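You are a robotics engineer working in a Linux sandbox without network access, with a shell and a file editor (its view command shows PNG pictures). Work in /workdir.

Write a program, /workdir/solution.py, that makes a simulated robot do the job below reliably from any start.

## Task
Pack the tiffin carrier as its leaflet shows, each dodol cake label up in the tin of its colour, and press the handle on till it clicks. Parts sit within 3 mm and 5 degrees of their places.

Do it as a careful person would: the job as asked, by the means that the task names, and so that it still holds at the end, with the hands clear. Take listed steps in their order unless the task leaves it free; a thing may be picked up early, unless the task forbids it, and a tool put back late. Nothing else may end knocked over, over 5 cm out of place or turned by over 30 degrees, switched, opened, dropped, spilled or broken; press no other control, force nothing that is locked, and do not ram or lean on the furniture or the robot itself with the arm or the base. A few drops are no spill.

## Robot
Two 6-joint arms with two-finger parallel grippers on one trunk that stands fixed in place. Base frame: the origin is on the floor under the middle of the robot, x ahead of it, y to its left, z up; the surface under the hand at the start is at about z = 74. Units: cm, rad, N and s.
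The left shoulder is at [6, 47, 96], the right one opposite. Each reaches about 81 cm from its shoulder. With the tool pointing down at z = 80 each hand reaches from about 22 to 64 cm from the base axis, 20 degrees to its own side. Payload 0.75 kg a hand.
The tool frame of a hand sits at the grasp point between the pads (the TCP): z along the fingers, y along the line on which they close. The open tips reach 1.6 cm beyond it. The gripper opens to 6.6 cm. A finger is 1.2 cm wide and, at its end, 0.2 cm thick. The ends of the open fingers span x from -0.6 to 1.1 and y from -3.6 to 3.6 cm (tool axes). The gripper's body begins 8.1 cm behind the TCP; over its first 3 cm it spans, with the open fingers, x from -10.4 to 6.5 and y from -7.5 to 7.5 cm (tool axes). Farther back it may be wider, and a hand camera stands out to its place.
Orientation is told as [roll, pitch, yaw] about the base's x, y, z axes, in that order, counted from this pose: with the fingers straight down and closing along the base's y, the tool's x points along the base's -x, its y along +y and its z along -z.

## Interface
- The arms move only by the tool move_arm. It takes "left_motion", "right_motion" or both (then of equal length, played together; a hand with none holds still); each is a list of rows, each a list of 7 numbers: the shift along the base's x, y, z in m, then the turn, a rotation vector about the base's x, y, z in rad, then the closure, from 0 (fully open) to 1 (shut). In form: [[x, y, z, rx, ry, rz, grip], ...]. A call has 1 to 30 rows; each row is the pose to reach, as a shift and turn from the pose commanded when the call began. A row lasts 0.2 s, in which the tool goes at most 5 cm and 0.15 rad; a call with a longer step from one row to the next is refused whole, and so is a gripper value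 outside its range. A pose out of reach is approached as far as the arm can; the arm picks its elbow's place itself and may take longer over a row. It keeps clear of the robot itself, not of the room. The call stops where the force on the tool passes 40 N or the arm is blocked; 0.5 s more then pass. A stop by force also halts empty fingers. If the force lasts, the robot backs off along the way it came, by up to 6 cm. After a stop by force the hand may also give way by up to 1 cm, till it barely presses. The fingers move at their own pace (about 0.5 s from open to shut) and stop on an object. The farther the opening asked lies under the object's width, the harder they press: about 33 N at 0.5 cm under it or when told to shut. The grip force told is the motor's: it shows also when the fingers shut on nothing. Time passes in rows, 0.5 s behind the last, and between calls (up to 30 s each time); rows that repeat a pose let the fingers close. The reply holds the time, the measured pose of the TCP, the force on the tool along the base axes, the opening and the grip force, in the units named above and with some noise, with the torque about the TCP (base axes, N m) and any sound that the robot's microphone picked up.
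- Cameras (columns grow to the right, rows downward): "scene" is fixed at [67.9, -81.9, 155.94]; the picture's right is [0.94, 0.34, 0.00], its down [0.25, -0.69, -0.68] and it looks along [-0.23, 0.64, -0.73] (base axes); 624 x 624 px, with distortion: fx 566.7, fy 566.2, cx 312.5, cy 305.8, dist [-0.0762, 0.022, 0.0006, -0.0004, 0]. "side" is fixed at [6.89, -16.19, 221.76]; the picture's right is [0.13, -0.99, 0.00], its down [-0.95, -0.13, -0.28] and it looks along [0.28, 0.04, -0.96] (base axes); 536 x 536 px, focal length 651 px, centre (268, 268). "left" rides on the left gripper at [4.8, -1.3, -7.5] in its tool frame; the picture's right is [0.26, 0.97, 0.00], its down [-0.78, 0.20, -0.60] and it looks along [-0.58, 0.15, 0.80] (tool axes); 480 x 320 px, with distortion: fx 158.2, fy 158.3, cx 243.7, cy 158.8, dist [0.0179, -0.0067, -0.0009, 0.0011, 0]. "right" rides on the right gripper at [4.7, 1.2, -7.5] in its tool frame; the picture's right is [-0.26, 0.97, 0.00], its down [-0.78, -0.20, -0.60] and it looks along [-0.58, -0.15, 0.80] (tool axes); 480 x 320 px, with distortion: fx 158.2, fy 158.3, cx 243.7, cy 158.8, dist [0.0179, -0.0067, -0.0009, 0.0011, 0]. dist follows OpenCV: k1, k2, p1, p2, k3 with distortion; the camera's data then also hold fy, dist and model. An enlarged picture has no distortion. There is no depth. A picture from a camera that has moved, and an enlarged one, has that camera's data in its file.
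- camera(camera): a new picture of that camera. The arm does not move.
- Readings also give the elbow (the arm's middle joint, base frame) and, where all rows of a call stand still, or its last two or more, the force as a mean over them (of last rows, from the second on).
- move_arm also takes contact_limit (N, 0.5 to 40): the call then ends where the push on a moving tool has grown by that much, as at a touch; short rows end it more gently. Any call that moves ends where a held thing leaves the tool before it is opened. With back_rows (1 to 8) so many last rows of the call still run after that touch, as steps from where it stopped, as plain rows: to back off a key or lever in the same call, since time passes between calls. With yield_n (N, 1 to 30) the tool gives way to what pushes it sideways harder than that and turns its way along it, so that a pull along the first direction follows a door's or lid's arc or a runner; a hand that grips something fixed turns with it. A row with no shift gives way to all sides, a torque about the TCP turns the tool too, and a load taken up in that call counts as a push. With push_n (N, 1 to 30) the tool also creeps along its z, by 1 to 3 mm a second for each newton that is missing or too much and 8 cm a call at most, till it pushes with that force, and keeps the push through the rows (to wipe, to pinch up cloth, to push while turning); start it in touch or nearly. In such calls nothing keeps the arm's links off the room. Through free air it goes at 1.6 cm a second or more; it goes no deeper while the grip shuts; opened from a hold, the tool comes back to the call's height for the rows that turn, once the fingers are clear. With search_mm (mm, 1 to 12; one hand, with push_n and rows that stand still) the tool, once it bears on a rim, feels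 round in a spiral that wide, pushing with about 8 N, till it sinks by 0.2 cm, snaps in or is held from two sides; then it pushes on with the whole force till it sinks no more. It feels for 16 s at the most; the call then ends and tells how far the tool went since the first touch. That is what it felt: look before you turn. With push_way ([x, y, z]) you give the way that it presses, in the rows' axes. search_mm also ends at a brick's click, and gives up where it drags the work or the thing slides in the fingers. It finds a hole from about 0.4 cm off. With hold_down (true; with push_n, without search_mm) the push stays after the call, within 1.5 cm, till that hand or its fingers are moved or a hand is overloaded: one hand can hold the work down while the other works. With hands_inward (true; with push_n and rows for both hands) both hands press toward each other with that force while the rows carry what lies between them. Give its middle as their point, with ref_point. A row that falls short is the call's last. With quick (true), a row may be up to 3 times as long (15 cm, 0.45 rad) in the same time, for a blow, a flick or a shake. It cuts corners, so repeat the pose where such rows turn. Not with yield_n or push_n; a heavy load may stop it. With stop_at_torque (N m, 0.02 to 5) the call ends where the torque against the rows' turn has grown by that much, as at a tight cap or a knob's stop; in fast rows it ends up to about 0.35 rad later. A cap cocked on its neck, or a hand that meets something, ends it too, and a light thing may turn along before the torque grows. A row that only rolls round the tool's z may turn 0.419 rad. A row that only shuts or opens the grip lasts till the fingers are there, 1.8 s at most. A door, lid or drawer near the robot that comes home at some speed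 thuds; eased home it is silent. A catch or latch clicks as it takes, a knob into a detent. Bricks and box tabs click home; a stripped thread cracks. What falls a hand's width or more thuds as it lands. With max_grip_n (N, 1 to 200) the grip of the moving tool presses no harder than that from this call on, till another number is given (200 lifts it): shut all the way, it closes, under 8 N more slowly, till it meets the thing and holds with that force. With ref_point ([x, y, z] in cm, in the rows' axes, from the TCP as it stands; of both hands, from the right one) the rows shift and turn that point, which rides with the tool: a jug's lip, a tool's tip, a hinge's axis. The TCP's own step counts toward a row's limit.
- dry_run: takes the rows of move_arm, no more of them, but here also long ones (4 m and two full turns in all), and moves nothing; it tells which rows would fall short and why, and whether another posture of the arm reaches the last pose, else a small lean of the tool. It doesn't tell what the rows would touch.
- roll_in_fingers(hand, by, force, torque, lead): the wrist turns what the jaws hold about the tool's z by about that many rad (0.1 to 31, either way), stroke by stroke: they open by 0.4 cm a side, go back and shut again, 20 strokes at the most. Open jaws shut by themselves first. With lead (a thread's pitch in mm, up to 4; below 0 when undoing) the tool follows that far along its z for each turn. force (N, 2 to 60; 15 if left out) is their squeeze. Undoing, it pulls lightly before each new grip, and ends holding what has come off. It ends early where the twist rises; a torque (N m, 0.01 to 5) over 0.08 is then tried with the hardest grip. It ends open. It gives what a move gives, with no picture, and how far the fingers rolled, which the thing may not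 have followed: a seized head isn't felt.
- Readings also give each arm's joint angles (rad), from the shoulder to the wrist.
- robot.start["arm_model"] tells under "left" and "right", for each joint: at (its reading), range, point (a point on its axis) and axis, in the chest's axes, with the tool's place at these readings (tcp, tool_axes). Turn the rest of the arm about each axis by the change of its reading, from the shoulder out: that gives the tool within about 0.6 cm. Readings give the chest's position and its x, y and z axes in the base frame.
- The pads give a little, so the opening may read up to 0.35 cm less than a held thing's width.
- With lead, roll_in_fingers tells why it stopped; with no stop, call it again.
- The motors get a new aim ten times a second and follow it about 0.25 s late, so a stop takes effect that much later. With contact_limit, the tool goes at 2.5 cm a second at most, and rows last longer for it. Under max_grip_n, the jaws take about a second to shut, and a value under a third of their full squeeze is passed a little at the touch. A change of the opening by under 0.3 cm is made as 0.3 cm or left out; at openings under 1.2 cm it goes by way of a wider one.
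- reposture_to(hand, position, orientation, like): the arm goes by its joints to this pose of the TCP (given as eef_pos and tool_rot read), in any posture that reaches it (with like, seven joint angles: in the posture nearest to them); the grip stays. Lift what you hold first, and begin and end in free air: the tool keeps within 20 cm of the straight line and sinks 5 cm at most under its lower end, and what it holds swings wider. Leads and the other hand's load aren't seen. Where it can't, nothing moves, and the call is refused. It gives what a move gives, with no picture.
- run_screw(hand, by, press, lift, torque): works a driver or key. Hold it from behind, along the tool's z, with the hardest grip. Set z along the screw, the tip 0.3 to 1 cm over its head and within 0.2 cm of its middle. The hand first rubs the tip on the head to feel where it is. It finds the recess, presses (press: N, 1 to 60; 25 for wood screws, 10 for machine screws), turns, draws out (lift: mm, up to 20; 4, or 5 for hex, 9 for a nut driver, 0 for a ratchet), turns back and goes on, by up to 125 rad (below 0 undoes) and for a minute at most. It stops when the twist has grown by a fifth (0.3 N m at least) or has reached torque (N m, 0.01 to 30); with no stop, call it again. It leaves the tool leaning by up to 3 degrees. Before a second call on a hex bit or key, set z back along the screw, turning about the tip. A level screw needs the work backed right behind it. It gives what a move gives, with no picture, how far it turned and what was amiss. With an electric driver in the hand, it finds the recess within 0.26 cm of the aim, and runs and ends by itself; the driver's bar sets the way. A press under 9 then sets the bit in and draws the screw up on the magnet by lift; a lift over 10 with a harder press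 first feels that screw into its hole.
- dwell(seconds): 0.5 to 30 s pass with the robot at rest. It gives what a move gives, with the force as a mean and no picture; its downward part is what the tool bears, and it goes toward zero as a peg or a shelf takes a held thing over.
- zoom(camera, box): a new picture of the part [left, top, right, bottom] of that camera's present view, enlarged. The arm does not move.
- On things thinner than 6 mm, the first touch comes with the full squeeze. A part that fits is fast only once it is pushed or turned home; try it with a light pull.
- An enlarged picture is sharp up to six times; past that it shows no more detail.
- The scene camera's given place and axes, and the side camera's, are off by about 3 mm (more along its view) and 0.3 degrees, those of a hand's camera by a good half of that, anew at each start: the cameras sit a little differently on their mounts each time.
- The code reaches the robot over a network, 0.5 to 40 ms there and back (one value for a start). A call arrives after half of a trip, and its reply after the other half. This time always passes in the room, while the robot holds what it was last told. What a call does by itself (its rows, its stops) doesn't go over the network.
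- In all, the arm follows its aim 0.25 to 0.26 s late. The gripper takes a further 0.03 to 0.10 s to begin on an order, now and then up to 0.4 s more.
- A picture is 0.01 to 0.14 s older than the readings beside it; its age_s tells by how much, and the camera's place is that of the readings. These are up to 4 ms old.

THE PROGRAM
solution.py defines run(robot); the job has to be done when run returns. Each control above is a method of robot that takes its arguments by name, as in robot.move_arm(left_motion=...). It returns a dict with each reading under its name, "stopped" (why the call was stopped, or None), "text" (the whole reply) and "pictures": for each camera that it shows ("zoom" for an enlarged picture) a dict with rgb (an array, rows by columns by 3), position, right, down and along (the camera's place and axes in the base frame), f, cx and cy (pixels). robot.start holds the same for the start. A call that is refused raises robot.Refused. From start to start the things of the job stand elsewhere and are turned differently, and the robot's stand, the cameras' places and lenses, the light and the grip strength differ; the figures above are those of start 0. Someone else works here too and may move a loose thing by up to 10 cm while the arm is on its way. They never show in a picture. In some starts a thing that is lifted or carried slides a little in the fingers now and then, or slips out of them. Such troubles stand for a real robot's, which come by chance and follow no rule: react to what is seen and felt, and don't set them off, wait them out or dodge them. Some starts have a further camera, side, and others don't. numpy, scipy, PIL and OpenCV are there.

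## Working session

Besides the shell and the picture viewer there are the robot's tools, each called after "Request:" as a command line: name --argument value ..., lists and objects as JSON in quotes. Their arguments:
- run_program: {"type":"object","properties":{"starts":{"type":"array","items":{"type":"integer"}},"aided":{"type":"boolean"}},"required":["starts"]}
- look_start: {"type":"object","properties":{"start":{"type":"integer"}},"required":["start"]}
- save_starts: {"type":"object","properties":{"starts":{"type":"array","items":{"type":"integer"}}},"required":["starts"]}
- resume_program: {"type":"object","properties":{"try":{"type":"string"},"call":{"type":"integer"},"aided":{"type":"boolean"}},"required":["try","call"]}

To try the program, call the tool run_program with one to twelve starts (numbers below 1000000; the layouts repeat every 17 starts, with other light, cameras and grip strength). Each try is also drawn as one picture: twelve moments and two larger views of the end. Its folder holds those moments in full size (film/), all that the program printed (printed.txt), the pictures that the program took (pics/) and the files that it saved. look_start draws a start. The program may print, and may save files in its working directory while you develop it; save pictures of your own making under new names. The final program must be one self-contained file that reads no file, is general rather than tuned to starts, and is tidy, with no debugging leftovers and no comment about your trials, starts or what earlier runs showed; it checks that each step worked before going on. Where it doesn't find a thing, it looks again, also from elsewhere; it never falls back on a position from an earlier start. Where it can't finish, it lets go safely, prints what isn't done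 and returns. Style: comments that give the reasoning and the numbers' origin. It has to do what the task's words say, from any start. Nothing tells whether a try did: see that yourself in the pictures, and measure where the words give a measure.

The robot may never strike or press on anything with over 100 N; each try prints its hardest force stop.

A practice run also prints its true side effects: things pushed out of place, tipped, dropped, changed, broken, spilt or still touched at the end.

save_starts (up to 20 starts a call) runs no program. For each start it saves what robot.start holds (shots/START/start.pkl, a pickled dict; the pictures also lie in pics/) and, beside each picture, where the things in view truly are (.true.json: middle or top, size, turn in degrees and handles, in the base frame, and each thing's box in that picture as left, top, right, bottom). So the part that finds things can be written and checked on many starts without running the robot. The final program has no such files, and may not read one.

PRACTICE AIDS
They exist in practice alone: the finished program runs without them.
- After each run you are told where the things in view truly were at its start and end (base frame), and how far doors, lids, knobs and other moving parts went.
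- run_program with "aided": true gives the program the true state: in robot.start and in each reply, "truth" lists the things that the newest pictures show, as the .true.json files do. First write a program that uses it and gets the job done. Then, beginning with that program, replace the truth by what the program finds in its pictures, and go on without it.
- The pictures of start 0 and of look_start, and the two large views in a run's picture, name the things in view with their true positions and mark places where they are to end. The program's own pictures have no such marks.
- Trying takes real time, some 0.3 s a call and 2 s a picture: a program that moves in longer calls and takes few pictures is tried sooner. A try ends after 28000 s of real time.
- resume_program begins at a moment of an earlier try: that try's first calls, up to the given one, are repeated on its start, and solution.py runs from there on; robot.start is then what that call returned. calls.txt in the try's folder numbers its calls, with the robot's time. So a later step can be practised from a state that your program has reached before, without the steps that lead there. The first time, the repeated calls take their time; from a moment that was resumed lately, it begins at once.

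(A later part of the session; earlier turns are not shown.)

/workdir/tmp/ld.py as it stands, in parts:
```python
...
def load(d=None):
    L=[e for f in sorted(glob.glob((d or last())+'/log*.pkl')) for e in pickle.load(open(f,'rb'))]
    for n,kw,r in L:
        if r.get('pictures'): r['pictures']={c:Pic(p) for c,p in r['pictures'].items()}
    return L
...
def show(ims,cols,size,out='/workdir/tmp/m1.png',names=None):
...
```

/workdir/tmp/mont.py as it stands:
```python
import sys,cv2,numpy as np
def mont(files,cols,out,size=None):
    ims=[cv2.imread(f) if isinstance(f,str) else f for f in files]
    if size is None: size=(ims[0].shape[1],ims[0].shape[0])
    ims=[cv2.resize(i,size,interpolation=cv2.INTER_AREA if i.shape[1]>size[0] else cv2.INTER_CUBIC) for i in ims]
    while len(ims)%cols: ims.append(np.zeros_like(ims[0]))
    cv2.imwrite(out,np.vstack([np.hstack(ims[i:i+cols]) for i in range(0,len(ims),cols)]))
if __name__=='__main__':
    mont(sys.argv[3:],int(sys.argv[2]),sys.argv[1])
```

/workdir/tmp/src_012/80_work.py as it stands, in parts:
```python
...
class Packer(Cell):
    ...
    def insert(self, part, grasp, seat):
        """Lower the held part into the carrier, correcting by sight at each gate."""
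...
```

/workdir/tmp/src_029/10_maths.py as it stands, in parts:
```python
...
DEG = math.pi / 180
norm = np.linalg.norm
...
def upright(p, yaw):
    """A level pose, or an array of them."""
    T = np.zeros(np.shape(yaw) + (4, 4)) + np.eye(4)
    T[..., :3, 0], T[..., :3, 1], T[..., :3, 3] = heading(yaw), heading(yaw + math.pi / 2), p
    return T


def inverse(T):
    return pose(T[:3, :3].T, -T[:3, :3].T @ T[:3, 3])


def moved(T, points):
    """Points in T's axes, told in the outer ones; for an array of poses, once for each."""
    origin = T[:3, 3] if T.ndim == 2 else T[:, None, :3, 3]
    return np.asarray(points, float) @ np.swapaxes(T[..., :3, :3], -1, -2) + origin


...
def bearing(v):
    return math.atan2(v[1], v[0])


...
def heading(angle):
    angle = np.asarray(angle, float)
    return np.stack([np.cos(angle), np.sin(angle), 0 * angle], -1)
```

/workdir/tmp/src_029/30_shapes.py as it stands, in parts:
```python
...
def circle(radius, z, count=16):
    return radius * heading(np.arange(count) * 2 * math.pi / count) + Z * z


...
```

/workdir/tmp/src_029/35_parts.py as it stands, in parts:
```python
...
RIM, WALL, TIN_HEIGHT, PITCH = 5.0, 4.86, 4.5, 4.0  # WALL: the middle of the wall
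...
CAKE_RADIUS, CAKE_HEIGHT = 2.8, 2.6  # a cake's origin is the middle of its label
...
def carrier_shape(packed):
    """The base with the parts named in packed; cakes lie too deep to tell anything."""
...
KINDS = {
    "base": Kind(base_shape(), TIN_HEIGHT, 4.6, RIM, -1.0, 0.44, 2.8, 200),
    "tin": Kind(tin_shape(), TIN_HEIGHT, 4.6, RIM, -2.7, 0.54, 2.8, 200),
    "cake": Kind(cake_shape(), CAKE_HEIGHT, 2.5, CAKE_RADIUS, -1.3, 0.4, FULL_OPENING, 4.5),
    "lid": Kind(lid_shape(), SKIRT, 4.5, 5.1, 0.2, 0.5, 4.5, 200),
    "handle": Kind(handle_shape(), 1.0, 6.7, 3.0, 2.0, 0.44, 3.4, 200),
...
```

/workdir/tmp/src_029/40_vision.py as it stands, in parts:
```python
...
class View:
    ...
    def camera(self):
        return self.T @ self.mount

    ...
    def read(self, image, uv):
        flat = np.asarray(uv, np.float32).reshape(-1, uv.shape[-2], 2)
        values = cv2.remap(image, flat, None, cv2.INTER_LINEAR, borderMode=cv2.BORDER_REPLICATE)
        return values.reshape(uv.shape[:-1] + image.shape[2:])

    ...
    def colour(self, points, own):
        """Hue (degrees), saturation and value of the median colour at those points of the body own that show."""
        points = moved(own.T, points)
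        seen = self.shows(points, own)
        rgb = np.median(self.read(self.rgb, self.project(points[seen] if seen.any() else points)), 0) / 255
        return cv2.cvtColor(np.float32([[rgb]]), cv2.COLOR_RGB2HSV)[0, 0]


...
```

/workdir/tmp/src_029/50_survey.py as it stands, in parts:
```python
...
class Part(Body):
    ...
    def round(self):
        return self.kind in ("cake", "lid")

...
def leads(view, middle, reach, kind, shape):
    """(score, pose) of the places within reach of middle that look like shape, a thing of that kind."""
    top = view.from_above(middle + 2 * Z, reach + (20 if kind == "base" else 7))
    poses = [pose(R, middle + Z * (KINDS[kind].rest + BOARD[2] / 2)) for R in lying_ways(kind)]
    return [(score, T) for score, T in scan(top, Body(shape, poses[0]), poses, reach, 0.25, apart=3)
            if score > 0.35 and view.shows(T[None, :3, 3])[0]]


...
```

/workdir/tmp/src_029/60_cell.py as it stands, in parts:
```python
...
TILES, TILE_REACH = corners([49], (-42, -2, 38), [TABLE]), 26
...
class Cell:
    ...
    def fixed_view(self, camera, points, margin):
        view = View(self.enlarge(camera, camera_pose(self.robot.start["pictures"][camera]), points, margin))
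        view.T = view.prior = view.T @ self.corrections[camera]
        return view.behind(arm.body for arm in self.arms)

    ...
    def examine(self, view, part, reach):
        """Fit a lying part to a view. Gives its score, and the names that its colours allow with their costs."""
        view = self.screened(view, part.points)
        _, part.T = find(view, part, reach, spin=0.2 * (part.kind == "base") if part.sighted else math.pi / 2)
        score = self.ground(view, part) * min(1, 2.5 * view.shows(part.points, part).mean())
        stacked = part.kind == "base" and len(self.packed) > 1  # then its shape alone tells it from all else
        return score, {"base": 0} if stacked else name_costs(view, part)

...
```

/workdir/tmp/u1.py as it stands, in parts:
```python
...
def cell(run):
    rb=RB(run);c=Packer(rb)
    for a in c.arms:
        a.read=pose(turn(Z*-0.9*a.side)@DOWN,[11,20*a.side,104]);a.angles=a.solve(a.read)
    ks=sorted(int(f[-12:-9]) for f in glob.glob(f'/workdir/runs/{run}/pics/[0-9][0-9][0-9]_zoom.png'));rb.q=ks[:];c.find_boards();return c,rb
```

Request:
run_program --starts '[8000,8001,8002,8003,8004,8005,8006,8007]' --aided false

```text
start 8000: the program ran to its end; ended at 1289 s after 754 calls; force stops 0; side effects: none; picture: runs/029_start8000/film.png
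truly, at the start (base frame, cm): green tiffin tin middle [52.4, 5.4, 83.9], turned -95.0 degrees; green dodol cake middle [32.7, -40.2, 75.9], turned 67.0 degrees; yellow tiffin tin middle [59.2, 40.4, 77.0], turned 67.0 degrees; yellow dodol cake middle [39.8, -4.2, 75.3], turned 95.0 degrees; red tiffin tin middle [39.4, 37.8, 77.0], turned -9.0 degrees; red dodol cake middle [48.3, -14.9, 76.1], turned 9.0 degrees; purple tiffin tin middle [34.5, 12.8, 76.7], turned 85.0 degrees; purple dodol cake middle [70.6, -28.6, 75.3], turned -40.0 degrees; tiffin lid middle [49.5, -34.6, 76.2], turned 127.0 degrees; tiffin handle middle [37.5, -19.4, 75.8], turned 6.0 degrees; tiffin cake board middle [45.7, -26.1, 74.4], turned -88.0 degrees; tiffin tin board middle [45.1, 29.9, 74.4], turned -87.0 degrees
truly, at the end (base frame, cm): green tiffin tin middle [52.3, -28.8, 84.7], turned -143.0 degrees; yellow tiffin tin middle [52.3, -28.8, 81.0], turned -142.0 degrees; yellow dodol cake middle [52.3, -28.8, 80.5], turned 51.0 degrees; red tiffin tin middle [52.2, -28.9, 85.0], turned -144.0 degrees; red dodol cake middle [52.2, -28.8, 84.5], turned -11.0 degrees; purple tiffin tin middle [52.2, -28.8, 89.0], turned -143.0 degrees; purple dodol cake middle [52.3, -28.8, 88.5], turned 15.0 degrees; tiffin lid middle [52.3, -28.8, 92.0], turned 128.0 degrees; tiffin handle middle [52.3, -28.8, 95.9], turned 38.0 degrees
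Packed the green cake.
Packed the yellow tin.
Packed the yellow cake.
Packed the red tin.
Packed the red cake.
Packed the purple tin.
Packed the purple cake.
Packed the lid.
Packed the handle.

start 8001: the program ran to its end; ended at 1361 s after 821 calls; force stops 0; side effects: none; picture: runs/029_start8001/film.png
truly, at the start (base frame, cm): green tiffin tin middle [47.2, 0.2, 83.9], turned -82.0 degrees; green dodol cake middle [37.9, -38.0, 76.1], turned -122.0 degrees; yellow tiffin tin middle [46.2, 39.3, 77.0], turned 112.0 degrees; yellow dodol cake middle [29.5, -8.4, 75.3], turned -10.0 degrees; red tiffin tin middle [28.3, 28.6, 77.0], turned -101.0 degrees; red dodol cake middle [41.3, -46.7, 76.1], turned -57.0 degrees; purple tiffin tin middle [53.4, 20.7, 77.0], turned 26.0 degrees; purple dodol cake middle [45.5, -23.3, 76.1], turned 7.0 degrees; tiffin lid middle [59.1, -37.3, 76.0], turned -31.0 degrees; tiffin handle middle [55.6, -23.5, 75.7], turned -24.0 degrees; tiffin tin board middle [39.7, 29.0, 74.4], turned -87.0 degrees; tiffin cake board middle [42.2, -34.4, 74.4], turned -84.0 degrees
truly, at the end (base frame, cm): green tiffin tin middle [42.3, -15.5, 83.9], turned -127.0 degrees; green dodol cake middle [42.2, -15.4, 75.7], turned -122.0 degrees; yellow tiffin tin middle [42.3, -15.6, 80.2], turned 53.0 degrees; yellow dodol cake middle [42.2, -15.5, 79.7], turned -109.0 degrees; red tiffin tin middle [42.3, -15.6, 84.2], turned -128.0 degrees; red dodol cake middle [42.4, -15.7, 83.7], turned -152.0 degrees; purple tiffin tin middle [42.3, -15.5, 88.2], turned 53.0 degrees; purple dodol cake middle [42.3, -15.4, 87.7], turned -15.0 degrees; tiffin lid middle [42.3, -15.5, 91.2], turned -58.0 degrees; tiffin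 handle middle [42.3, -15.5, 95.1], turned 53.0 degrees; tiffin tin board middle [39.7, 29.0, 74.4], turned -87.0 degrees
Packed the green cake.
Packed the yellow tin.
Setback: the right arm stopped in row 5 (right hand): the held thing left the tool; the commanded pose is now the measured one.
Packed the yellow cake.
Setback: the right arm stopped in row 6 (right hand): the held thing left the tool; the commanded pose is now the measured one.
Packed the red tin.
Setback: the right arm stopped in row 5 (right hand): the held thing left the tool; the commanded pose is now the measured one.
Packed the red cake.
Packed the purple tin.
Packed the purple cake.
Setback: the right hand's camera does not show the lid where it was.
Setback: the right arm stopped in row 5 (right hand): the held thing left the tool; the commanded pose is now the measured one.
Packed the lid.
Setback: the right arm stopped in row 7 (right hand): the held thing left the tool; the commanded pose is now the measured one.
Packed the handle.

start 8002: the program ran to its end; ended at 1293 s after 790 calls; force stops 0; side effects: none; picture: runs/029_start8002/film.png
truly, at the start (base frame, cm): green tiffin tin middle [42.4, -4.3, 83.9], turned -90.0 degrees; green dodol cake middle [48.1, -14.7, 75.3], turned -1.0 degrees; yellow tiffin tin middle [47.3, 36.1, 77.0], turned 107.0 degrees; yellow dodol cake middle [67.2, -30.9, 75.3], turned 28.0 degrees; red tiffin tin middle [31.7, 23.6, 77.0], turned -128.0 degrees; red dodol cake middle [29.2, -42.4, 76.1], turned 15.0 degrees; purple tiffin tin middle [53.5, 13.0, 76.8], turned 0.0 degrees; purple dodol cake middle [28.3, 4.3, 75.3], turned -118.0 degrees; tiffin lid middle [43.8, -40.4, 76.2], turned -147.0 degrees; tiffin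 handle middle [59.1, -7.6, 75.0], turned 87.0 degrees; stirrer pan middle [63.0, -61.5, 77.6], turned -90.0 degrees; tiffin tin board middle [40.1, 26.5, 74.4], turned -86.0 degrees; tiffin cake board middle [42.0, -31.5, 74.4], turned -90.0 degrees
truly, at the end (base frame, cm): green tiffin tin middle [43.8, -25.9, 84.7], turned -167.0 degrees; green dodol cake middle [43.9, -25.9, 76.5], turned -53.0 degrees; yellow tiffin tin middle [43.8, -25.9, 81.0], turned -166.0 degrees; yellow dodol cake middle [43.7, -25.9, 80.5], turned 69.0 degrees; red tiffin tin middle [43.8, -25.8, 85.0], turned -167.0 degrees; red dodol cake middle [43.7, -25.7, 84.5], turned -10.0 degrees; purple tiffin tin middle [43.7, -25.8, 89.0], turned 13.0 degrees; purple dodol cake middle [43.7, -25.8, 88.5], turned 110.0 degrees; tiffin lid middle [43.7, -25.9, 92.0], turned -130.0 degrees; tiffin handle middle [43.8, -25.9, 95.9], turned -167.0 degrees; tiffin tin board middle [40.1, 26.5, 74.4], turned -86.0 degrees
Packed the green cake.
Setback: the left arm stopped in row 5 (left hand): the held thing left the tool; the commanded pose is now the measured one.
Packed the yellow tin.
Packed the yellow cake.
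Packed the red tin.
Packed the red cake.
Packed the purple tin.
Setback: the right arm stopped in row 6 (right hand): the held thing left the tool; the commanded pose is now the measured one.
Packed the purple cake.
Packed the lid.
Packed the handle.

start 8003: the program ran to its end; ended at 1119 s after 674 calls; force stops 0; side effects: none; picture: runs/029_start8003/film.png
truly, at the start (base frame, cm): green tiffin tin middle [48.9, 3.6, 83.9], turned -96.0 degrees; green dodol cake middle [72.8, -24.6, 75.3], turned 87.0 degrees; yellow tiffin tin middle [60.8, 37.9, 77.0], turned -34.0 degrees; yellow dodol cake middle [50.1, -16.7, 76.1], turned -43.0 degrees; red tiffin tin middle [40.7, 40.2, 77.0], turned -86.0 degrees; red dodol cake middle [38.0, -25.7, 76.1], turned -95.0 degrees; purple tiffin tin middle [39.1, 19.4, 77.0], turned -153.0 degrees; purple dodol cake middle [32.8, -4.6, 75.3], turned 126.0 degrees; tiffin lid middle [40.8, -41.1, 76.0], turned 104.0 degrees; tiffin handle middle [63.1, -6.2, 75.0], turned 31.0 degrees; tiffin cake board middle [45.9, -27.6, 74.4], turned -93.0 degrees; tiffin tin board middle [47.0, 30.7, 74.4], turned -96.0 degrees
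truly, at the end (base frame, cm): green tiffin tin middle [52.6, -30.9, 84.7], turned -140.0 degrees; green dodol cake middle [52.7, -31.1, 76.5], turned 107.0 degrees; yellow tiffin tin middle [52.5, -30.9, 81.0], turned -140.0 degrees; yellow dodol cake middle [52.5, -30.9, 80.5], turned -67.0 degrees; red tiffin tin middle [52.6, -31.0, 85.0], turned -140.0 degrees; red dodol cake middle [52.6, -31.1, 84.5], turned -112.0 degrees; purple tiffin tin middle [52.6, -30.9, 89.0], turned -139.0 degrees; purple dodol cake middle [52.5, -30.8, 88.5], turned 86.0 degrees; tiffin lid middle [52.7, -30.9, 92.0], turned 108.0 degrees; tiffin handle middle [52.6, -30.9, 95.9], turned 41.0 degrees
Packed the green cake.
Packed the yellow tin.
Packed the yellow cake.
Packed the red tin.
Packed the red cake.
Packed the purple tin.
Packed the purple cake.
Packed the lid.
Packed the handle.

start 8004: the program ran to its end; ended at 1434 s after 922 calls; force stops 0; side effects: none; picture: runs/029_start8004/film.png
truly, at the start (base frame, cm): green tiffin tin middle [50.7, -0.2, 83.9], turned -98.0 degrees; green dodol cake middle [45.1, -53.5, 75.3], turned 136.0 degrees; yellow tiffin tin middle [59.7, 39.3, 77.0], turned 136.0 degrees; yellow dodol cake middle [60.9, -16.8, 75.8], turned 19.0 degrees; red tiffin tin middle [41.7, 33.1, 77.0], turned -133.0 degrees; red dodol cake middle [48.4, -39.9, 76.1], turned 5.0 degrees; purple tiffin tin middle [46.4, 15.7, 77.0], turned -66.0 degrees; purple dodol cake middle [33.9, -16.4, 75.8], turned 115.0 degrees; tiffin lid middle [61.1, -36.3, 76.2], turned -63.0 degrees; tiffin handle middle [46.5, -12.0, 75.0], turned -174.0 degrees; tiffin tin board middle [47.3, 26.8, 74.4], turned -87.0 degrees; tiffin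 cake board middle [46.5, -30.6, 74.4], turned -91.0 degrees
truly, at the end (base frame, cm): green tiffin tin middle [51.6, -25.1, 84.7], turned -168.0 degrees; green dodol cake middle [51.7, -25.1, 76.5], turned 125.0 degrees; yellow tiffin tin middle [51.6, -25.2, 81.0], turned 12.0 degrees; yellow dodol cake middle [51.6, -25.2, 80.5], turned -35.0 degrees; red tiffin tin middle [51.6, -25.2, 85.0], turned -168.0 degrees; red dodol cake middle [51.6, -25.2, 84.5], turned 29.0 degrees; purple tiffin tin middle [51.7, -25.1, 89.0], turned -168.0 degrees; purple dodol cake middle [51.7, -25.1, 88.5], turned 95.0 degrees; tiffin lid middle [51.6, -25.1, 92.0], turned -8.0 degrees; tiffin handle middle [51.6, -25.1, 95.9], turned -168.0 degrees
Packed the green cake.
Packed the yellow tin.
Setback: no camera shows the yellow cake on the table.
Setback: the yellow cake does not show in the carrier.
Setback: no camera shows the yellow cake on the table.
Setback: the yellow cake does not show in the carrier.
Packed the yellow cake.
Packed the red tin.
Setback: the red cake has shifted in the fingers.
Packed the red cake.
Packed the purple tin.
Packed the purple cake.
Packed the lid.
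Packed the handle.

start 8005: the program ran to its end; ended at 1248 s after 704 calls; force stops 0; side effects: none; picture: runs/029_start8005/film.png
truly, at the start (base frame, cm): green tiffin tin middle [45.3, -5.1, 83.9], turned -103.0 degrees; green dodol cake middle [28.3, -37.8, 76.0], turned -89.0 degrees; yellow tiffin tin middle [67.4, 26.2, 76.2], turned -18.0 degrees; yellow dodol cake middle [57.4, -0.9, 75.3], turned 104.0 degrees; red tiffin tin middle [32.7, 31.7, 77.0], turned -14.0 degrees; red dodol cake middle [30.4, -4.2, 75.3], turned -177.0 degrees; purple tiffin tin middle [39.2, 16.3, 77.0], turned 150.0 degrees; purple dodol cake middle [31.1, -51.9, 75.9], turned 38.0 degrees; tiffin lid middle [43.5, -44.7, 76.2], turned -89.0 degrees; tiffin handle middle [50.8, -26.0, 75.8], turned 88.0 degrees; tiffin tin board middle [43.6, 23.3, 74.4], turned -89.0 degrees; tiffin cake board middle [43.7, -38.0, 74.4], turned -88.0 degrees; tiffin leaflet middle [76.0, -8.9, 87.3], turned -93.0 degrees
truly, at the end (base frame, cm): green tiffin tin middle [43.6, -32.1, 84.7], turned -173.0 degrees; green dodol cake middle [43.6, -32.1, 76.5], turned 140.0 degrees; yellow tiffin tin middle [43.6, -32.1, 81.0], turned -173.0 degrees; yellow dodol cake middle [43.6, -32.1, 80.5], turned 44.0 degrees; red tiffin tin middle [43.6, -32.2, 85.0], turned -173.0 degrees; red dodol cake middle [43.6, -32.3, 84.5], turned 102.0 degrees; purple tiffin tin middle [43.6, -32.2, 89.0], turned -172.0 degrees; purple dodol cake middle [43.5, -32.2, 88.5], turned -33.0 degrees; tiffin lid middle [43.5, -32.2, 92.0], turned 57.0 degrees; tiffin handle middle [43.6, -32.1, 95.9], turned -172.0 degrees; tiffin tin board middle [43.6, 23.3, 74.4], turned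 -89.0 degrees
Setback: the right arm stopped in row 6 (right hand): the held thing left the tool; the commanded pose is now the measured one.
Packed the green cake.
Packed the yellow tin.
Packed the yellow cake.
Packed the red tin.
Packed the red cake.
Packed the purple tin.
Packed the purple cake.
Packed the lid.
Packed the handle.

start 8006: the program ran to its end; ended at 1042 s after 639 calls; force stops 0; side effects: none; picture: runs/029_start8006/film.png
truly, at the start (base frame, cm): green tiffin tin middle [49.8, -7.9, 83.9], turned -104.0 degrees; green dodol cake middle [33.5, -48.3, 76.1], turned 51.0 degrees; yellow tiffin tin middle [72.1, 28.9, 76.2], turned -158.0 degrees; yellow dodol cake middle [32.6, -18.0, 75.3], turned 146.0 degrees; red tiffin tin middle [35.1, 33.8, 77.0], turned 178.0 degrees; red dodol cake middle [35.6, -33.4, 76.1], turned -38.0 degrees; purple tiffin tin middle [44.3, 8.0, 76.9], turned -168.0 degrees; purple dodol cake middle [54.4, -22.2, 75.8], turned -134.0 degrees; tiffin lid middle [46.8, -41.0, 76.2], turned -90.0 degrees; tiffin handle middle [63.1, -34.8, 75.7], turned -153.0 degrees; tiffin cake board middle [47.3, -36.5, 74.4], turned -90.0 degrees; tiffin tin board middle [45.1, 22.0, 74.4], turned -82.0 degrees
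truly, at the end (base frame, cm): green tiffin tin middle [46.5, -18.0, 83.9], turned -129.0 degrees; green dodol cake middle [46.5, -18.0, 75.7], turned 63.0 degrees; yellow tiffin tin middle [46.4, -18.1, 80.2], turned 50.0 degrees; yellow dodol cake middle [46.4, -18.0, 79.7], turned 114.0 degrees; red tiffin tin middle [46.5, -18.1, 84.2], turned 52.0 degrees; red dodol cake middle [46.5, -18.1, 83.7], turned -49.0 degrees; purple tiffin tin middle [46.6, -18.1, 88.2], turned -129.0 degrees; purple dodol cake middle [46.7, -18.1, 87.7], turned -159.0 degrees; tiffin lid middle [46.5, -18.1, 91.2], turned -73.0 degrees; tiffin handle middle [46.5, -18.0, 95.1], turned -129.0 degrees
Packed the green cake.
Packed the yellow tin.
Packed the yellow cake.
Packed the red tin.
Packed the red cake.
Packed the purple tin.
Packed the purple cake.
Packed the lid.
Packed the handle.

start 8007: the program ran to its end; ended at 1108 s after 621 calls; force stops 1, the hardest at 42 N; side effects: none; picture: runs/029_start8007/film.png
truly, at the start (base frame, cm): green tiffin tin middle [49.0, -6.4, 83.9], turned -102.0 degrees; green dodol cake middle [34.4, -56.9, 75.3], turned -117.0 degrees; yellow tiffin tin middle [58.6, 31.9, 77.0], turned 132.0 degrees; yellow dodol cake middle [34.8, -6.7, 75.3], turned -144.0 degrees; red tiffin tin middle [58.4, 15.0, 77.0], turned 107.0 degrees; red dodol cake middle [30.1, -36.4, 75.8], turned -3.0 degrees; purple tiffin tin middle [38.8, 7.4, 76.8], turned 2.0 degrees; purple dodol cake middle [50.2, -24.6, 76.1], turned -99.0 degrees; tiffin lid middle [45.3, -49.2, 76.0], turned -179.0 degrees; tiffin handle middle [35.4, -18.3, 75.0], turned -2.0 degrees; tiffin tin board middle [44.4, 22.4, 74.4], turned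 -91.0 degrees; tiffin cake board middle [46.5, -35.7, 74.4], turned -92.0 degrees
truly, at the end (base frame, cm): green tiffin tin middle [47.9, -30.0, 84.7], turned -155.0 degrees; green dodol cake middle [47.9, -30.1, 76.5], turned -110.0 degrees; yellow tiffin tin middle [47.8, -30.1, 81.0], turned 25.0 degrees; yellow dodol cake middle [47.8, -30.1, 80.5], turned 146.0 degrees; red tiffin tin middle [47.8, -30.1, 85.0], turned 25.0 degrees; red dodol cake middle [47.8, -30.1, 84.5], turned -65.0 degrees; purple tiffin tin middle [47.9, -30.1, 89.0], turned 25.0 degrees; purple dodol cake middle [47.9, -30.2, 88.5], turned -101.0 degrees; tiffin lid middle [47.9, -30.2, 92.0], turned -151.0 degrees; tiffin handle middle [47.9, -30.0, 95.9], turned 25.0 degrees
Packed the green cake.
Packed the yellow tin.
Packed the yellow cake.
Packed the red tin.
Packed the red cake.
Packed the purple tin.
Packed the purple cake.
Packed the lid.
Setback: the right arm stopped in row 1 (right hand): the force on the tool passed its limit at 42 N (the readings are from after the stop); the commanded pose is now the measured one.
Packed the handle.
```

```bash
cd /workdir; tail -32 runs/029_start8007/calls.txt | tr '\n' ';'; echo; cat tmp/gp.py; cat tmp/u1.py | head -30; ls runs/029_start8004/pics | wc -l; awk '{print $1,$2,$4}' runs/029_start8004/calls.txt | sed -n 200,420p | awk '{printf "%s:%s ", $1, substr($3,1,1)}'
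```

```text
590 1041.5 s zoom;591 1041.6 s zoom;592 1047.3 s move_arm;593 1047.3 s zoom;594 1047.4 s zoom;595 1053.6 s move_arm;596 1055.0 s move_arm;597 1056.5 s move_arm;598 1058.3 s move_arm;599 1058.3 s zoom;600 1058.4 s zoom;601 1067.3 s move_arm;602 1070.9 s move_arm;603 1072.2 s move_arm;604 1073.4 s move_arm;605 1073.4 s zoom;606 1075.6 s move_arm;607 1076.7 s move_arm;608 1076.8 s zoom;609 1078.5 s move_arm;610 1079.8 s move_arm;611 1081.4 s move_arm;612 1082.7 s move_arm;613 1085.5 s move_arm;614 1088.2 s move_arm;615 1091.0 s move_arm;616 1092.3 s move_arm;617 1094.3 s move_arm;618 1100.3 s move_arm;619 1102.1 s move_arm;620 1106.7 s move_arm;621 1108.1 s move_arm;
# gp.py RUN calls : pictures of an unaided try
import sys,json,glob;sys.path.insert(0,'/workdir/tmp')
from ld import *
ims=[cv2.imread(f'/workdir/runs/{sys.argv[1]}/pics/{int(k):03d}_zoom.png')[...,::-1] for k in sys.argv[2:]]
show(ims,min(4,len(ims)),(240,330),names=sys.argv[2:])
exec(open('/workdir/tmp/lib.py').read());import json
def pic(run,k):
    f=f'/workdir/runs/{run}/pics/{k:03d}_zoom';p=json.load(open(f+'.json'));p['rgb']=cv2.imread(f+'.png')[...,::-1].copy();return p
class RB:
    def __init__(s,run): s.run=run;s.start=pickle.load(open(f'/workdir/shots/{run.split("start")[1]}/start.pkl','rb'));s.q=[]
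    def zoom(s,camera,box): return dict(pictures=dict(zoom=pic(s.run,s.q.pop(0))))
def fmt(d): return '(%.1f %.1f %.1f|%.1f %.1f %.1f)' % (*d[:3], *(d[3:] / DEG))
def cell(run):
    rb=RB(run);c=Packer(rb)
    for a in c.arms:
        a.read=pose(turn(Z*-0.9*a.side)@DOWN,[11,20*a.side,104]);a.angles=a.solve(a.read)
    ks=sorted(int(f[-12:-9]) for f in glob.glob(f'/workdir/runs/{run}/pics/[0-9][0-9][0-9]_zoom.png'));rb.q=ks[:];c.find_boards();return c,rb
956
200:z 201:z 202:m 203:z 204:z 205:m 206:z 207:z 208:m 209:m 210:m 211:m 212:z 213:z 214:m 215:m 216:m 217:z 218:z 219:z 220:z 221:z 222:z 223:m 224:z 225:z 226:z 227:z 228:z 229:z 230:z 231:z 232:z 233:z 234:z 235:z 236:z 237:m 238:m 239:z 240:z 241:z 242:z 243:z 244:z 245:z 246:z 247:z 248:z 249:z 250:z 251:z 252:m 253:m 254:z 255:z 256:z 257:z 258:z 259:z 260:z 261:z 262:z 263:z 264:z 265:z 266:z 267:m 268:m 269:z 270:z 271:z 272:z 273:z 274:z 275:z 276:z 277:z 278:z 279:z 280:z 281:z 282:m 283:m 284:m 285:z 286:z 287:m 288:m 289:z 290:z 291:z 292:z 293:z 294:z 295:m 296:z 297:z 298:z 299:z 300:z 301:z 302:z 303:z 304:z 305:z 306:z 307:z 308:z 309:m 310:m 311:z 312:z 313:z 314:z 315:z 316:z 317:z 318:z 319:z 320:z 321:z 322:z 323:z 324:m 325:m 326:z 327:z 328:z 329:z 330:z 331:z 332:z 333:z 334:z 335:z 336:z 337:z 338:z 339:m 340:m 341:z 342:z 343:z 344:z 345:z 346:z 347:z 348:z 349:z 350:z 351:z 352:z 353:z 354:m 355:m 356:m 357:z 358:z 359:m 360:m 361:z 362:z 363:z 364:z 365:z 366:z 367:m 368:z 369:z 370:z 371:z 372:z 373:z 374:z 375:z 376:z 377:z 378:z 379:z 380:z 381:m 382:m 383:z 384:z 385:z 386:z 387:z 388:z 389:z 390:z 391:z 392:z 393:z 394:z 395:z 396:m 397:z 398:z 399:m 400:m 401:m 402:z 403:m 404:z 405:m 406:m 407:m 408:m 409:m 410:z 411:m 412:m 413:z 414:z 415:m 416:z 417:z 418:m 419:z 420:z 
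```

View /workdir/runs/029_start8004/film.png

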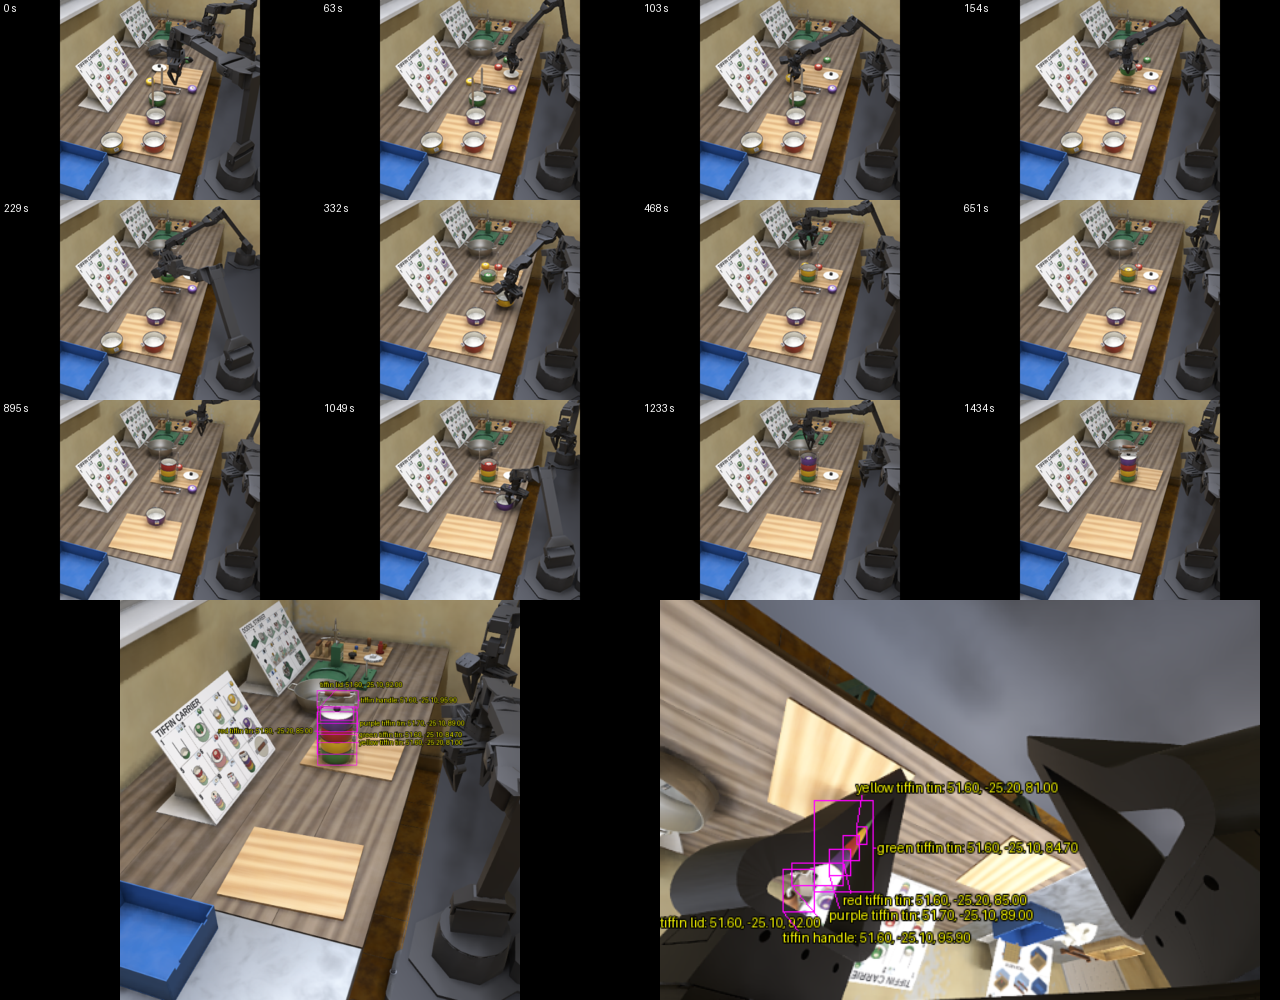

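```bash
cd /workdir; python - <<'E'
import sys,json;sys.path.insert(0,'tmp')
from ld import *
r='runs/029_start8004/pics/'
ks=[217,218,220,221,224,225,227,228,234,235,236,250,251,392,393,394]
ims=[cv2.imread(r+f'{k:03d}_zoom.png')[...,::-1] for k in ks]
show(ims,4,(325,300),names=ks)
E
```

```text
[ WARN:0@0.018] global loadsave.cpp:275 findDecoder imread_('runs/029_start8004/pics/220_zoom.png'): can't open/read file: check file path/integrity
Traceback (most recent call last):
  File "<stdin>", line 5, in <module>
TypeError: 'NoneType' object is not subscriptable
```

View /workdir/tmp/m1.png

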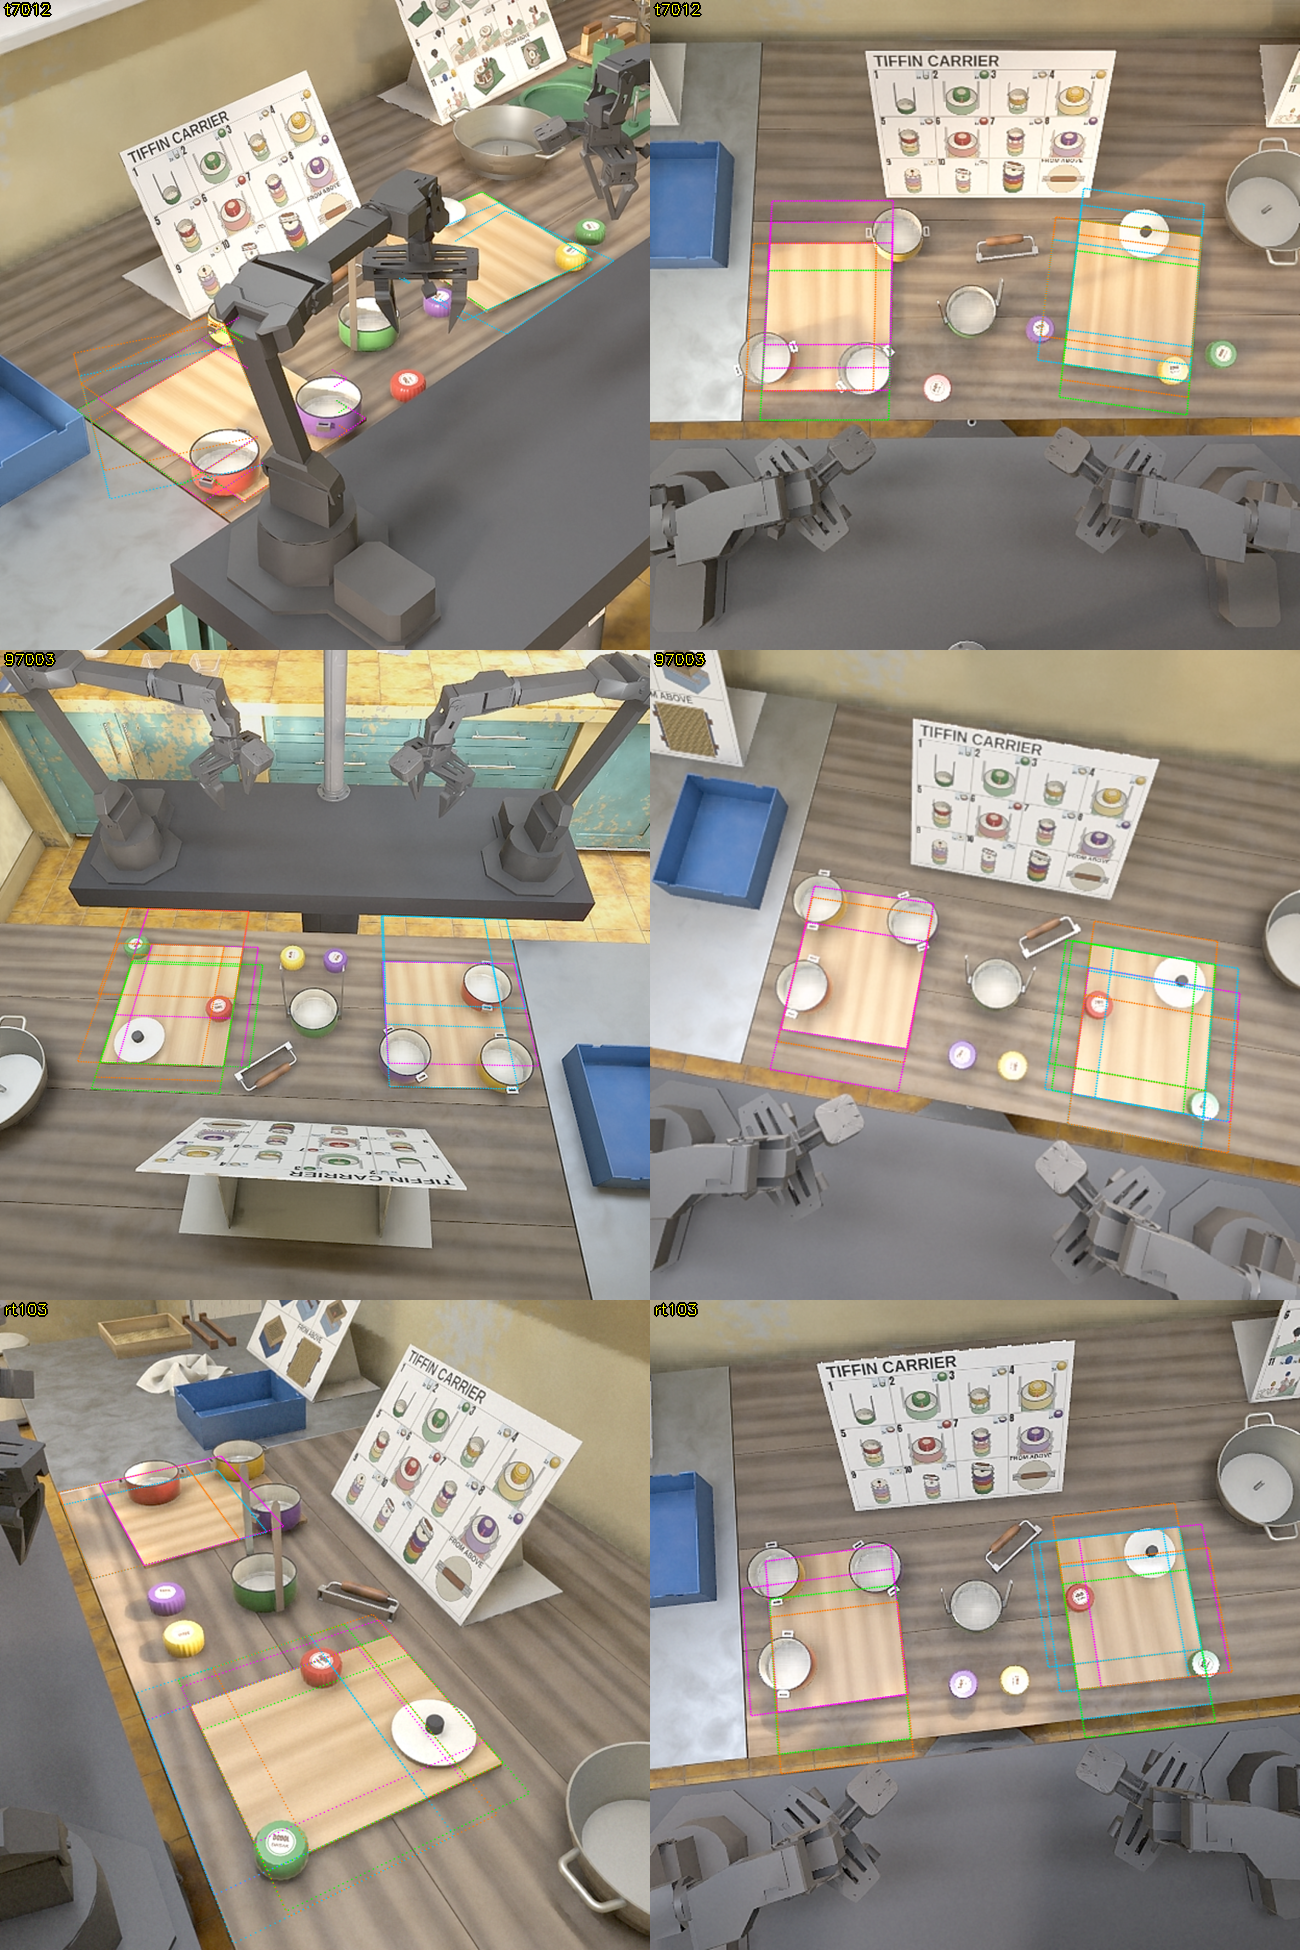

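```bash
cd /workdir; python - <<'E'
import sys,json,glob,os;sys.path.insert(0,'tmp')
from ld import *
r='runs/029_start8004/'
fs=sorted(glob.glob(r+'pics/*_zoom.png'),key=lambda f:int(os.path.basename(f).split('_')[0]))
calls=[int(l.split()[0]) for l in open(r+'calls.txt') if 'zoom' in l]
print(len(fs),len(calls))
out=[]
for f,c in zip(fs,calls):
    if 190<c<420:
        j=json.load(open(f[:-3]+'json'));z=j['position'][2]
        out.append('%d=%s%s'%(c,os.path.basename(f).split('_')[0],'S' if z>190 else 'c' if z>125 else 'h'))
print(' '.join(out))
E
```

```text
474 474
191=222h 192=223h 194=225h 195=226h 197=228h 198=229h 200=232h 201=233h 203=235h 204=236h 206=238h 207=239h 212=244h 213=245h 217=250c 218=251c 219=252c 220=253S 221=254S 222=255S 224=257c 225=258c 226=259c 227=260S 228=261S 229=262S 230=263h 231=265h 232=266h 233=267h 234=268h 235=269h 236=270h 239=273c 240=274c 241=275c 242=276S 243=277S 244=278S 245=279h 246=280h 247=281h 248=282h 249=283h 250=284h 251=285h 254=288c 255=289c 256=290c 257=291S 258=292S 259=293S 260=294h 261=295h 262=296h 263=297h 264=298h 265=299h 266=300h 269=304c 270=305c 271=306c 272=307S 273=308S 274=309S 275=310h 276=311h 277=312h 278=313h 279=314h 280=315h 281=316h 285=320h 286=321h 289=325c 290=326c 291=327c 292=328S 293=329S 294=330S 296=332c 297=333c 298=334c 299=335S 300=336S 301=337S 302=338h 303=339h 304=340h 305=341h 306=342h 307=343h 308=344h 311=348c 312=349c 313=350c 314=351S 315=352S 316=353S 317=354h 318=355h 319=356h 320=357h 321=358h 322=359h 323=360h 326=363c 327=364c 328=365c 329=366S 330=367S 331=368S 332=369h 333=370h 334=371h 335=372h 336=373h 337=374h 338=375h 341=378c 342=379c 343=380c 344=381S 345=382S 346=383S 347=384h 348=385h 349=386h 350=387h 351=388h 352=389h 353=390h 357=395h 358=396h 361=399c 362=400c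 363=401c 364=402S 365=403S 366=404S 368=407c 369=408c 370=409c 371=410S 372=411S 373=412S 374=413h 375=414h 376=415h 377=416h 378=417h 379=418h 380=419h 383=422c 384=423c 385=424c 386=425S 387=426S 388=427S 389=428h 390=429h 391=430h 392=431h 393=432h 394=433h 395=434h 397=436c 398=437S 402=441h 404=443h 410=450h 413=453h 414=454h 416=456h 417=457h 419=459h
```

```bash
cd /workdir; python - <<'E'
import sys,json;sys.path.insert(0,'tmp')
from ld import *
r='runs/029_start8004/pics/'
ks=[250,253,268,269,284,298,299,436,441]
ims=[cv2.imread(r+f'{k:03d}_zoom.png')[...,::-1] for k in ks]
show(ims,3,(420,340),names=ks)
E
```

```text
(no output)
```

View /workdir/tmp/m1.png

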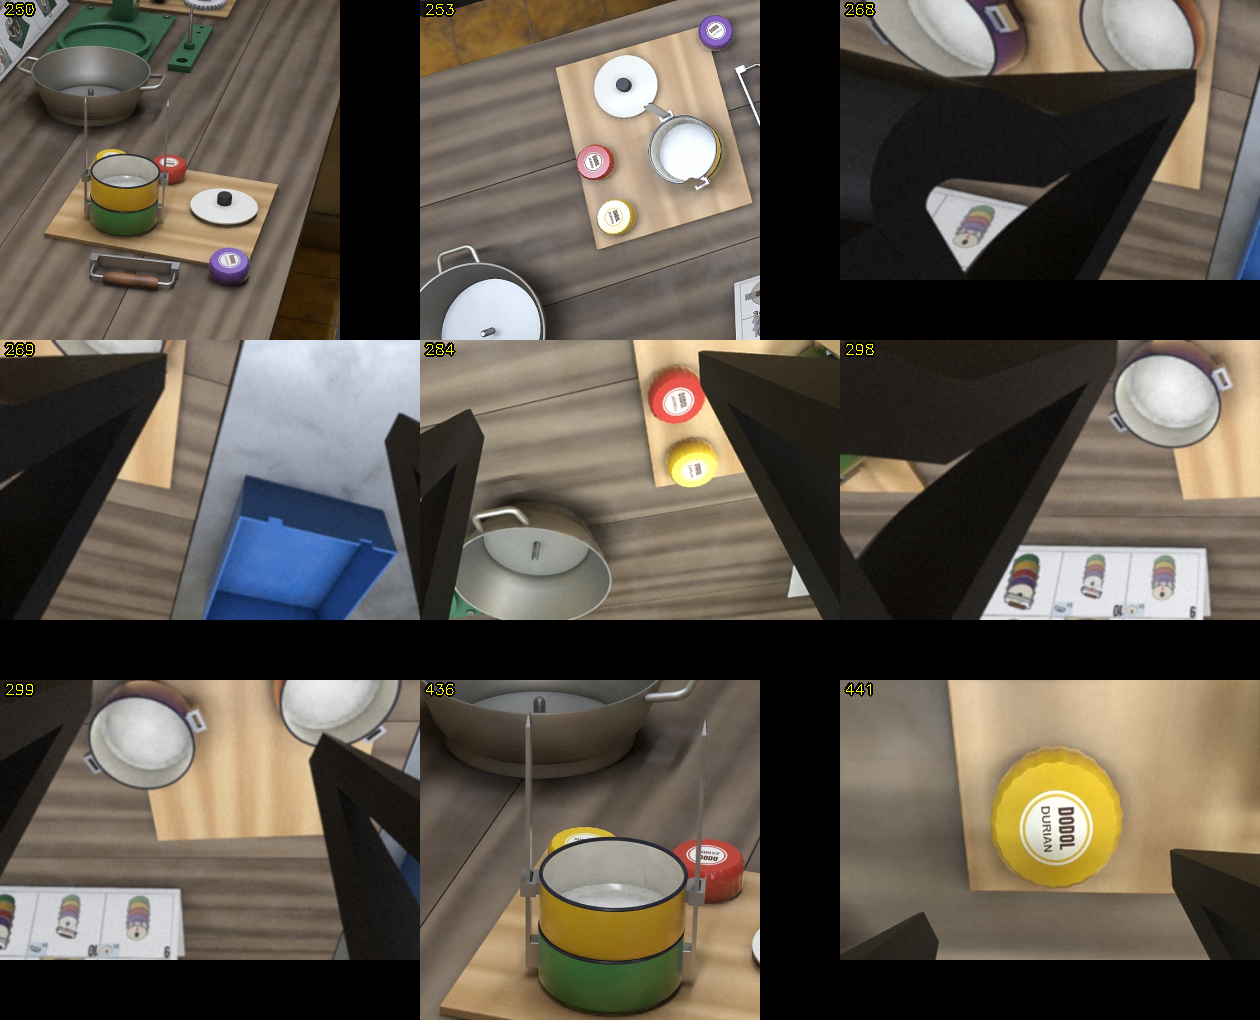

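Request:
save_starts --starts '[8004]'

```text
shots/8004: start.pkl, pics/000_scene.true.json, pics/000_right.true.json, pics/000_left.true.json, pics/000_side.true.json
```

```bash
cd /workdir; cat > tmp/u2.py <<'E'
exec(open('/workdir/tmp/u1.py').read())
run='029_start8004';c,rb=cell(run)
print(len(c.boards))
base=Part('base',upright(np.array([51.6,-25.1,74.8+TIN_HEIGHT]),-168*DEG));c.packed=('green cake','yellow tin');base.shape=carrier_shape(c.packed);c.parts={'base':base}
for k in (253,260,276,291,307,328,335,351,366,381,402,410,425):
    rb.q=[k];v=c.fixed_view('side',TILES[0][None],27)
    ls=leads(v,TILES[0],26,'cake',KINDS['cake'].shape);out=[]
    for s,T in ls[:6]:
        p=Part('cake',T);sc,costs=c.examine(v,p,1.0)
        if norm(p.T[:2,3]-[58,-40])<5:
            front = heading(bearing(moved(inverse(p.T), v.camera[:3, 3])) + np.linspace(-0.9, 0.9, 21))
            print(k,'lead %.2f'%s,p.T[:3,3].round(1),'score %.2f'%sc,{a:round(float(b)) for a,b in costs.items()},v.colour(circle(2.0,0),p),v.colour(CAKE_RADIUS*front-.7*Z,p),v.colour(circle(1.1,0),p), v.colour(circle(2.5,0),p))
E
python tmp/u2.py; grep -n "def cake_shape" -A22 src/35_parts.py
```

```text
2
253 lead 0.43 [ 57.3 -40.3  77.4] score 0.38 {} [58.28  0.11  0.99] [66.94  0.04  1.  ] [83.91  0.02  1.  ] [31.16  0.23  0.77]
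260 lead 0.42 [ 57.3 -40.3  77.4] score 0.38 {} [58.28  0.11  0.99] [68.35  0.04  1.  ] [89.73  0.01  1.  ] [31.3   0.23  0.78]
276 lead 0.41 [ 57.3 -40.4  77.4] score 0.38 {'green cake': 13, 'yellow cake': 0, 'red cake': 13, 'purple cake': 44} [57.16  0.11  0.97] [86.43  0.02  1.  ] [114.91   0.01   1.  ] [31.03  0.23  0.81]
291 lead 0.42 [ 57.3 -40.4  77.4] score 0.39 {'green cake': 14, 'yellow cake': 0, 'red cake': 16} [58.39  0.14  0.98] [76.75  0.02  1.  ] [92.62  0.02  1.  ] [31.64  0.23  0.78]
307 lead 0.41 [ 57.3 -40.4  77.4] score 0.38 {'green cake': 11, 'yellow cake': 0, 'red cake': 14} [59.46  0.11  0.98] [83.78  0.02  1.  ] [115.28   0.01   1.  ] [31.25  0.23  0.81]
328 lead 0.42 [ 57.3 -40.3  77.4] score 0.38 {} [59.62  0.1   0.99] [70.78  0.04  1.  ] [103.84   0.01   1.  ] [31.65  0.24  0.78]
335 lead 0.42 [ 57.3 -40.4  77.4] score 0.39 {'green cake': 17, 'yellow cake': 0, 'red cake': 18} [57.05  0.15  0.98] [82.6   0.03  1.  ] [95.02  0.02  1.  ] [31.24  0.23  0.78]
351 lead 0.41 [ 57.3 -40.4  77.4] score 0.38 {'green cake': 12, 'yellow cake': 0, 'red cake': 14} [59.49  0.12  0.97] [85.9   0.02  1.  ] [115.94   0.01   1.  ] [31.46  0.23  0.81]
366 lead 0.43 [ 57.3 -40.3  77.4] score 0.38 {'green cake': 13, 'yellow cake': 0, 'red cake': 14} [57.19  0.12  0.99] [74.19  0.03  1.  ] [107.62   0.01   1.  ] [31.41  0.23  0.78]
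381 lead 0.41 [ 57.3 -40.4  77.4] score 0.38 {'green cake': 11, 'yellow cake': 0, 'red cake': 14} [59.63  0.12  0.98] [88.76  0.01  1.  ] [143.16   0.01   1.  ] [31.16  0.23  0.8 ]
402 lead 0.43 [ 57.3 -40.3  77.4] score 0.38 {} [56.58  0.11  0.99] [68.33  0.04  1.  ] [111.19   0.01   1.  ] [30.41  0.23  0.78]
410 lead 0.42 [ 57.3 -40.3  77.4] score 0.38 {'green cake': 13, 'yellow cake': 0, 'red cake': 14} [57.47  0.12  0.99] [77.2   0.03  1.  ] [98.28  0.01  1.  ] [30.83  0.24  0.78]
425 lead 0.41 [ 57.3 -40.4  77.4] score 0.38 {'green cake': 9, 'yellow cake': 0, 'red cake': 14, 'purple cake': 44} [61.47  0.11  0.98] [91.71  0.02  1.  ] [122.25   0.01   1.  ] [29.9   0.23  0.81]
48:def cake_shape():
49-    shape = Shape()
50-    shape.ring(1.505, 0, 36, -1)  # the white label, and the coloured ring on it
51-    shape.ring(1.38, 0, 24, 1)
52-    shape.ring(1.27, 0, 24, -1)
53-    shape.ring(2.78, -0.46, 72, 0, -1)
54-    shape.ring(2.72, -CAKE_HEIGHT, 24, 0, 1)
55-    shape.ring(2.72, -CAKE_HEIGHT, 72, -1, 1)  # the wrapper gleams along its lower edge
56-    shape.barrel([0, 0, -2.4], [0, 0, -0.5], 2.78, 0.2)
57-    shape.solids.append(Solid(np.vstack([circle(2.7, -2.55), circle(2.7, -0.45), circle(2.45, 0)])))
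58-    return shape
59-
60-
61-def lid_shape():
62-    shape = Shape()
63-    shape.ring(5.045, 0.24, 100, 0, -1)
64-    shape.ring(5.045, 0, 100, 0, 1)
65-    shape.ring(4.62, -SKIRT, 72, 0, 1)
66-    shape.ring(1.085, 1.93, 36, 1, -1)  # the dark knob
67-    shape.ring(1.085, 0.71, 36, 1, 1)
68-    shape.barrel([0, 0, 0.75], [0, 0, 1.85], 1.085, 0.2)
69-    shape.solids.append(Solid(np.vstack([circle(5, 0.03), circle(5, 0.2), circle(1, 0.65)])))
70-    shape.solids.append(Solid(np.vstack([circle(4.6, -SKIRT), circle(4.6, 0)])))
```

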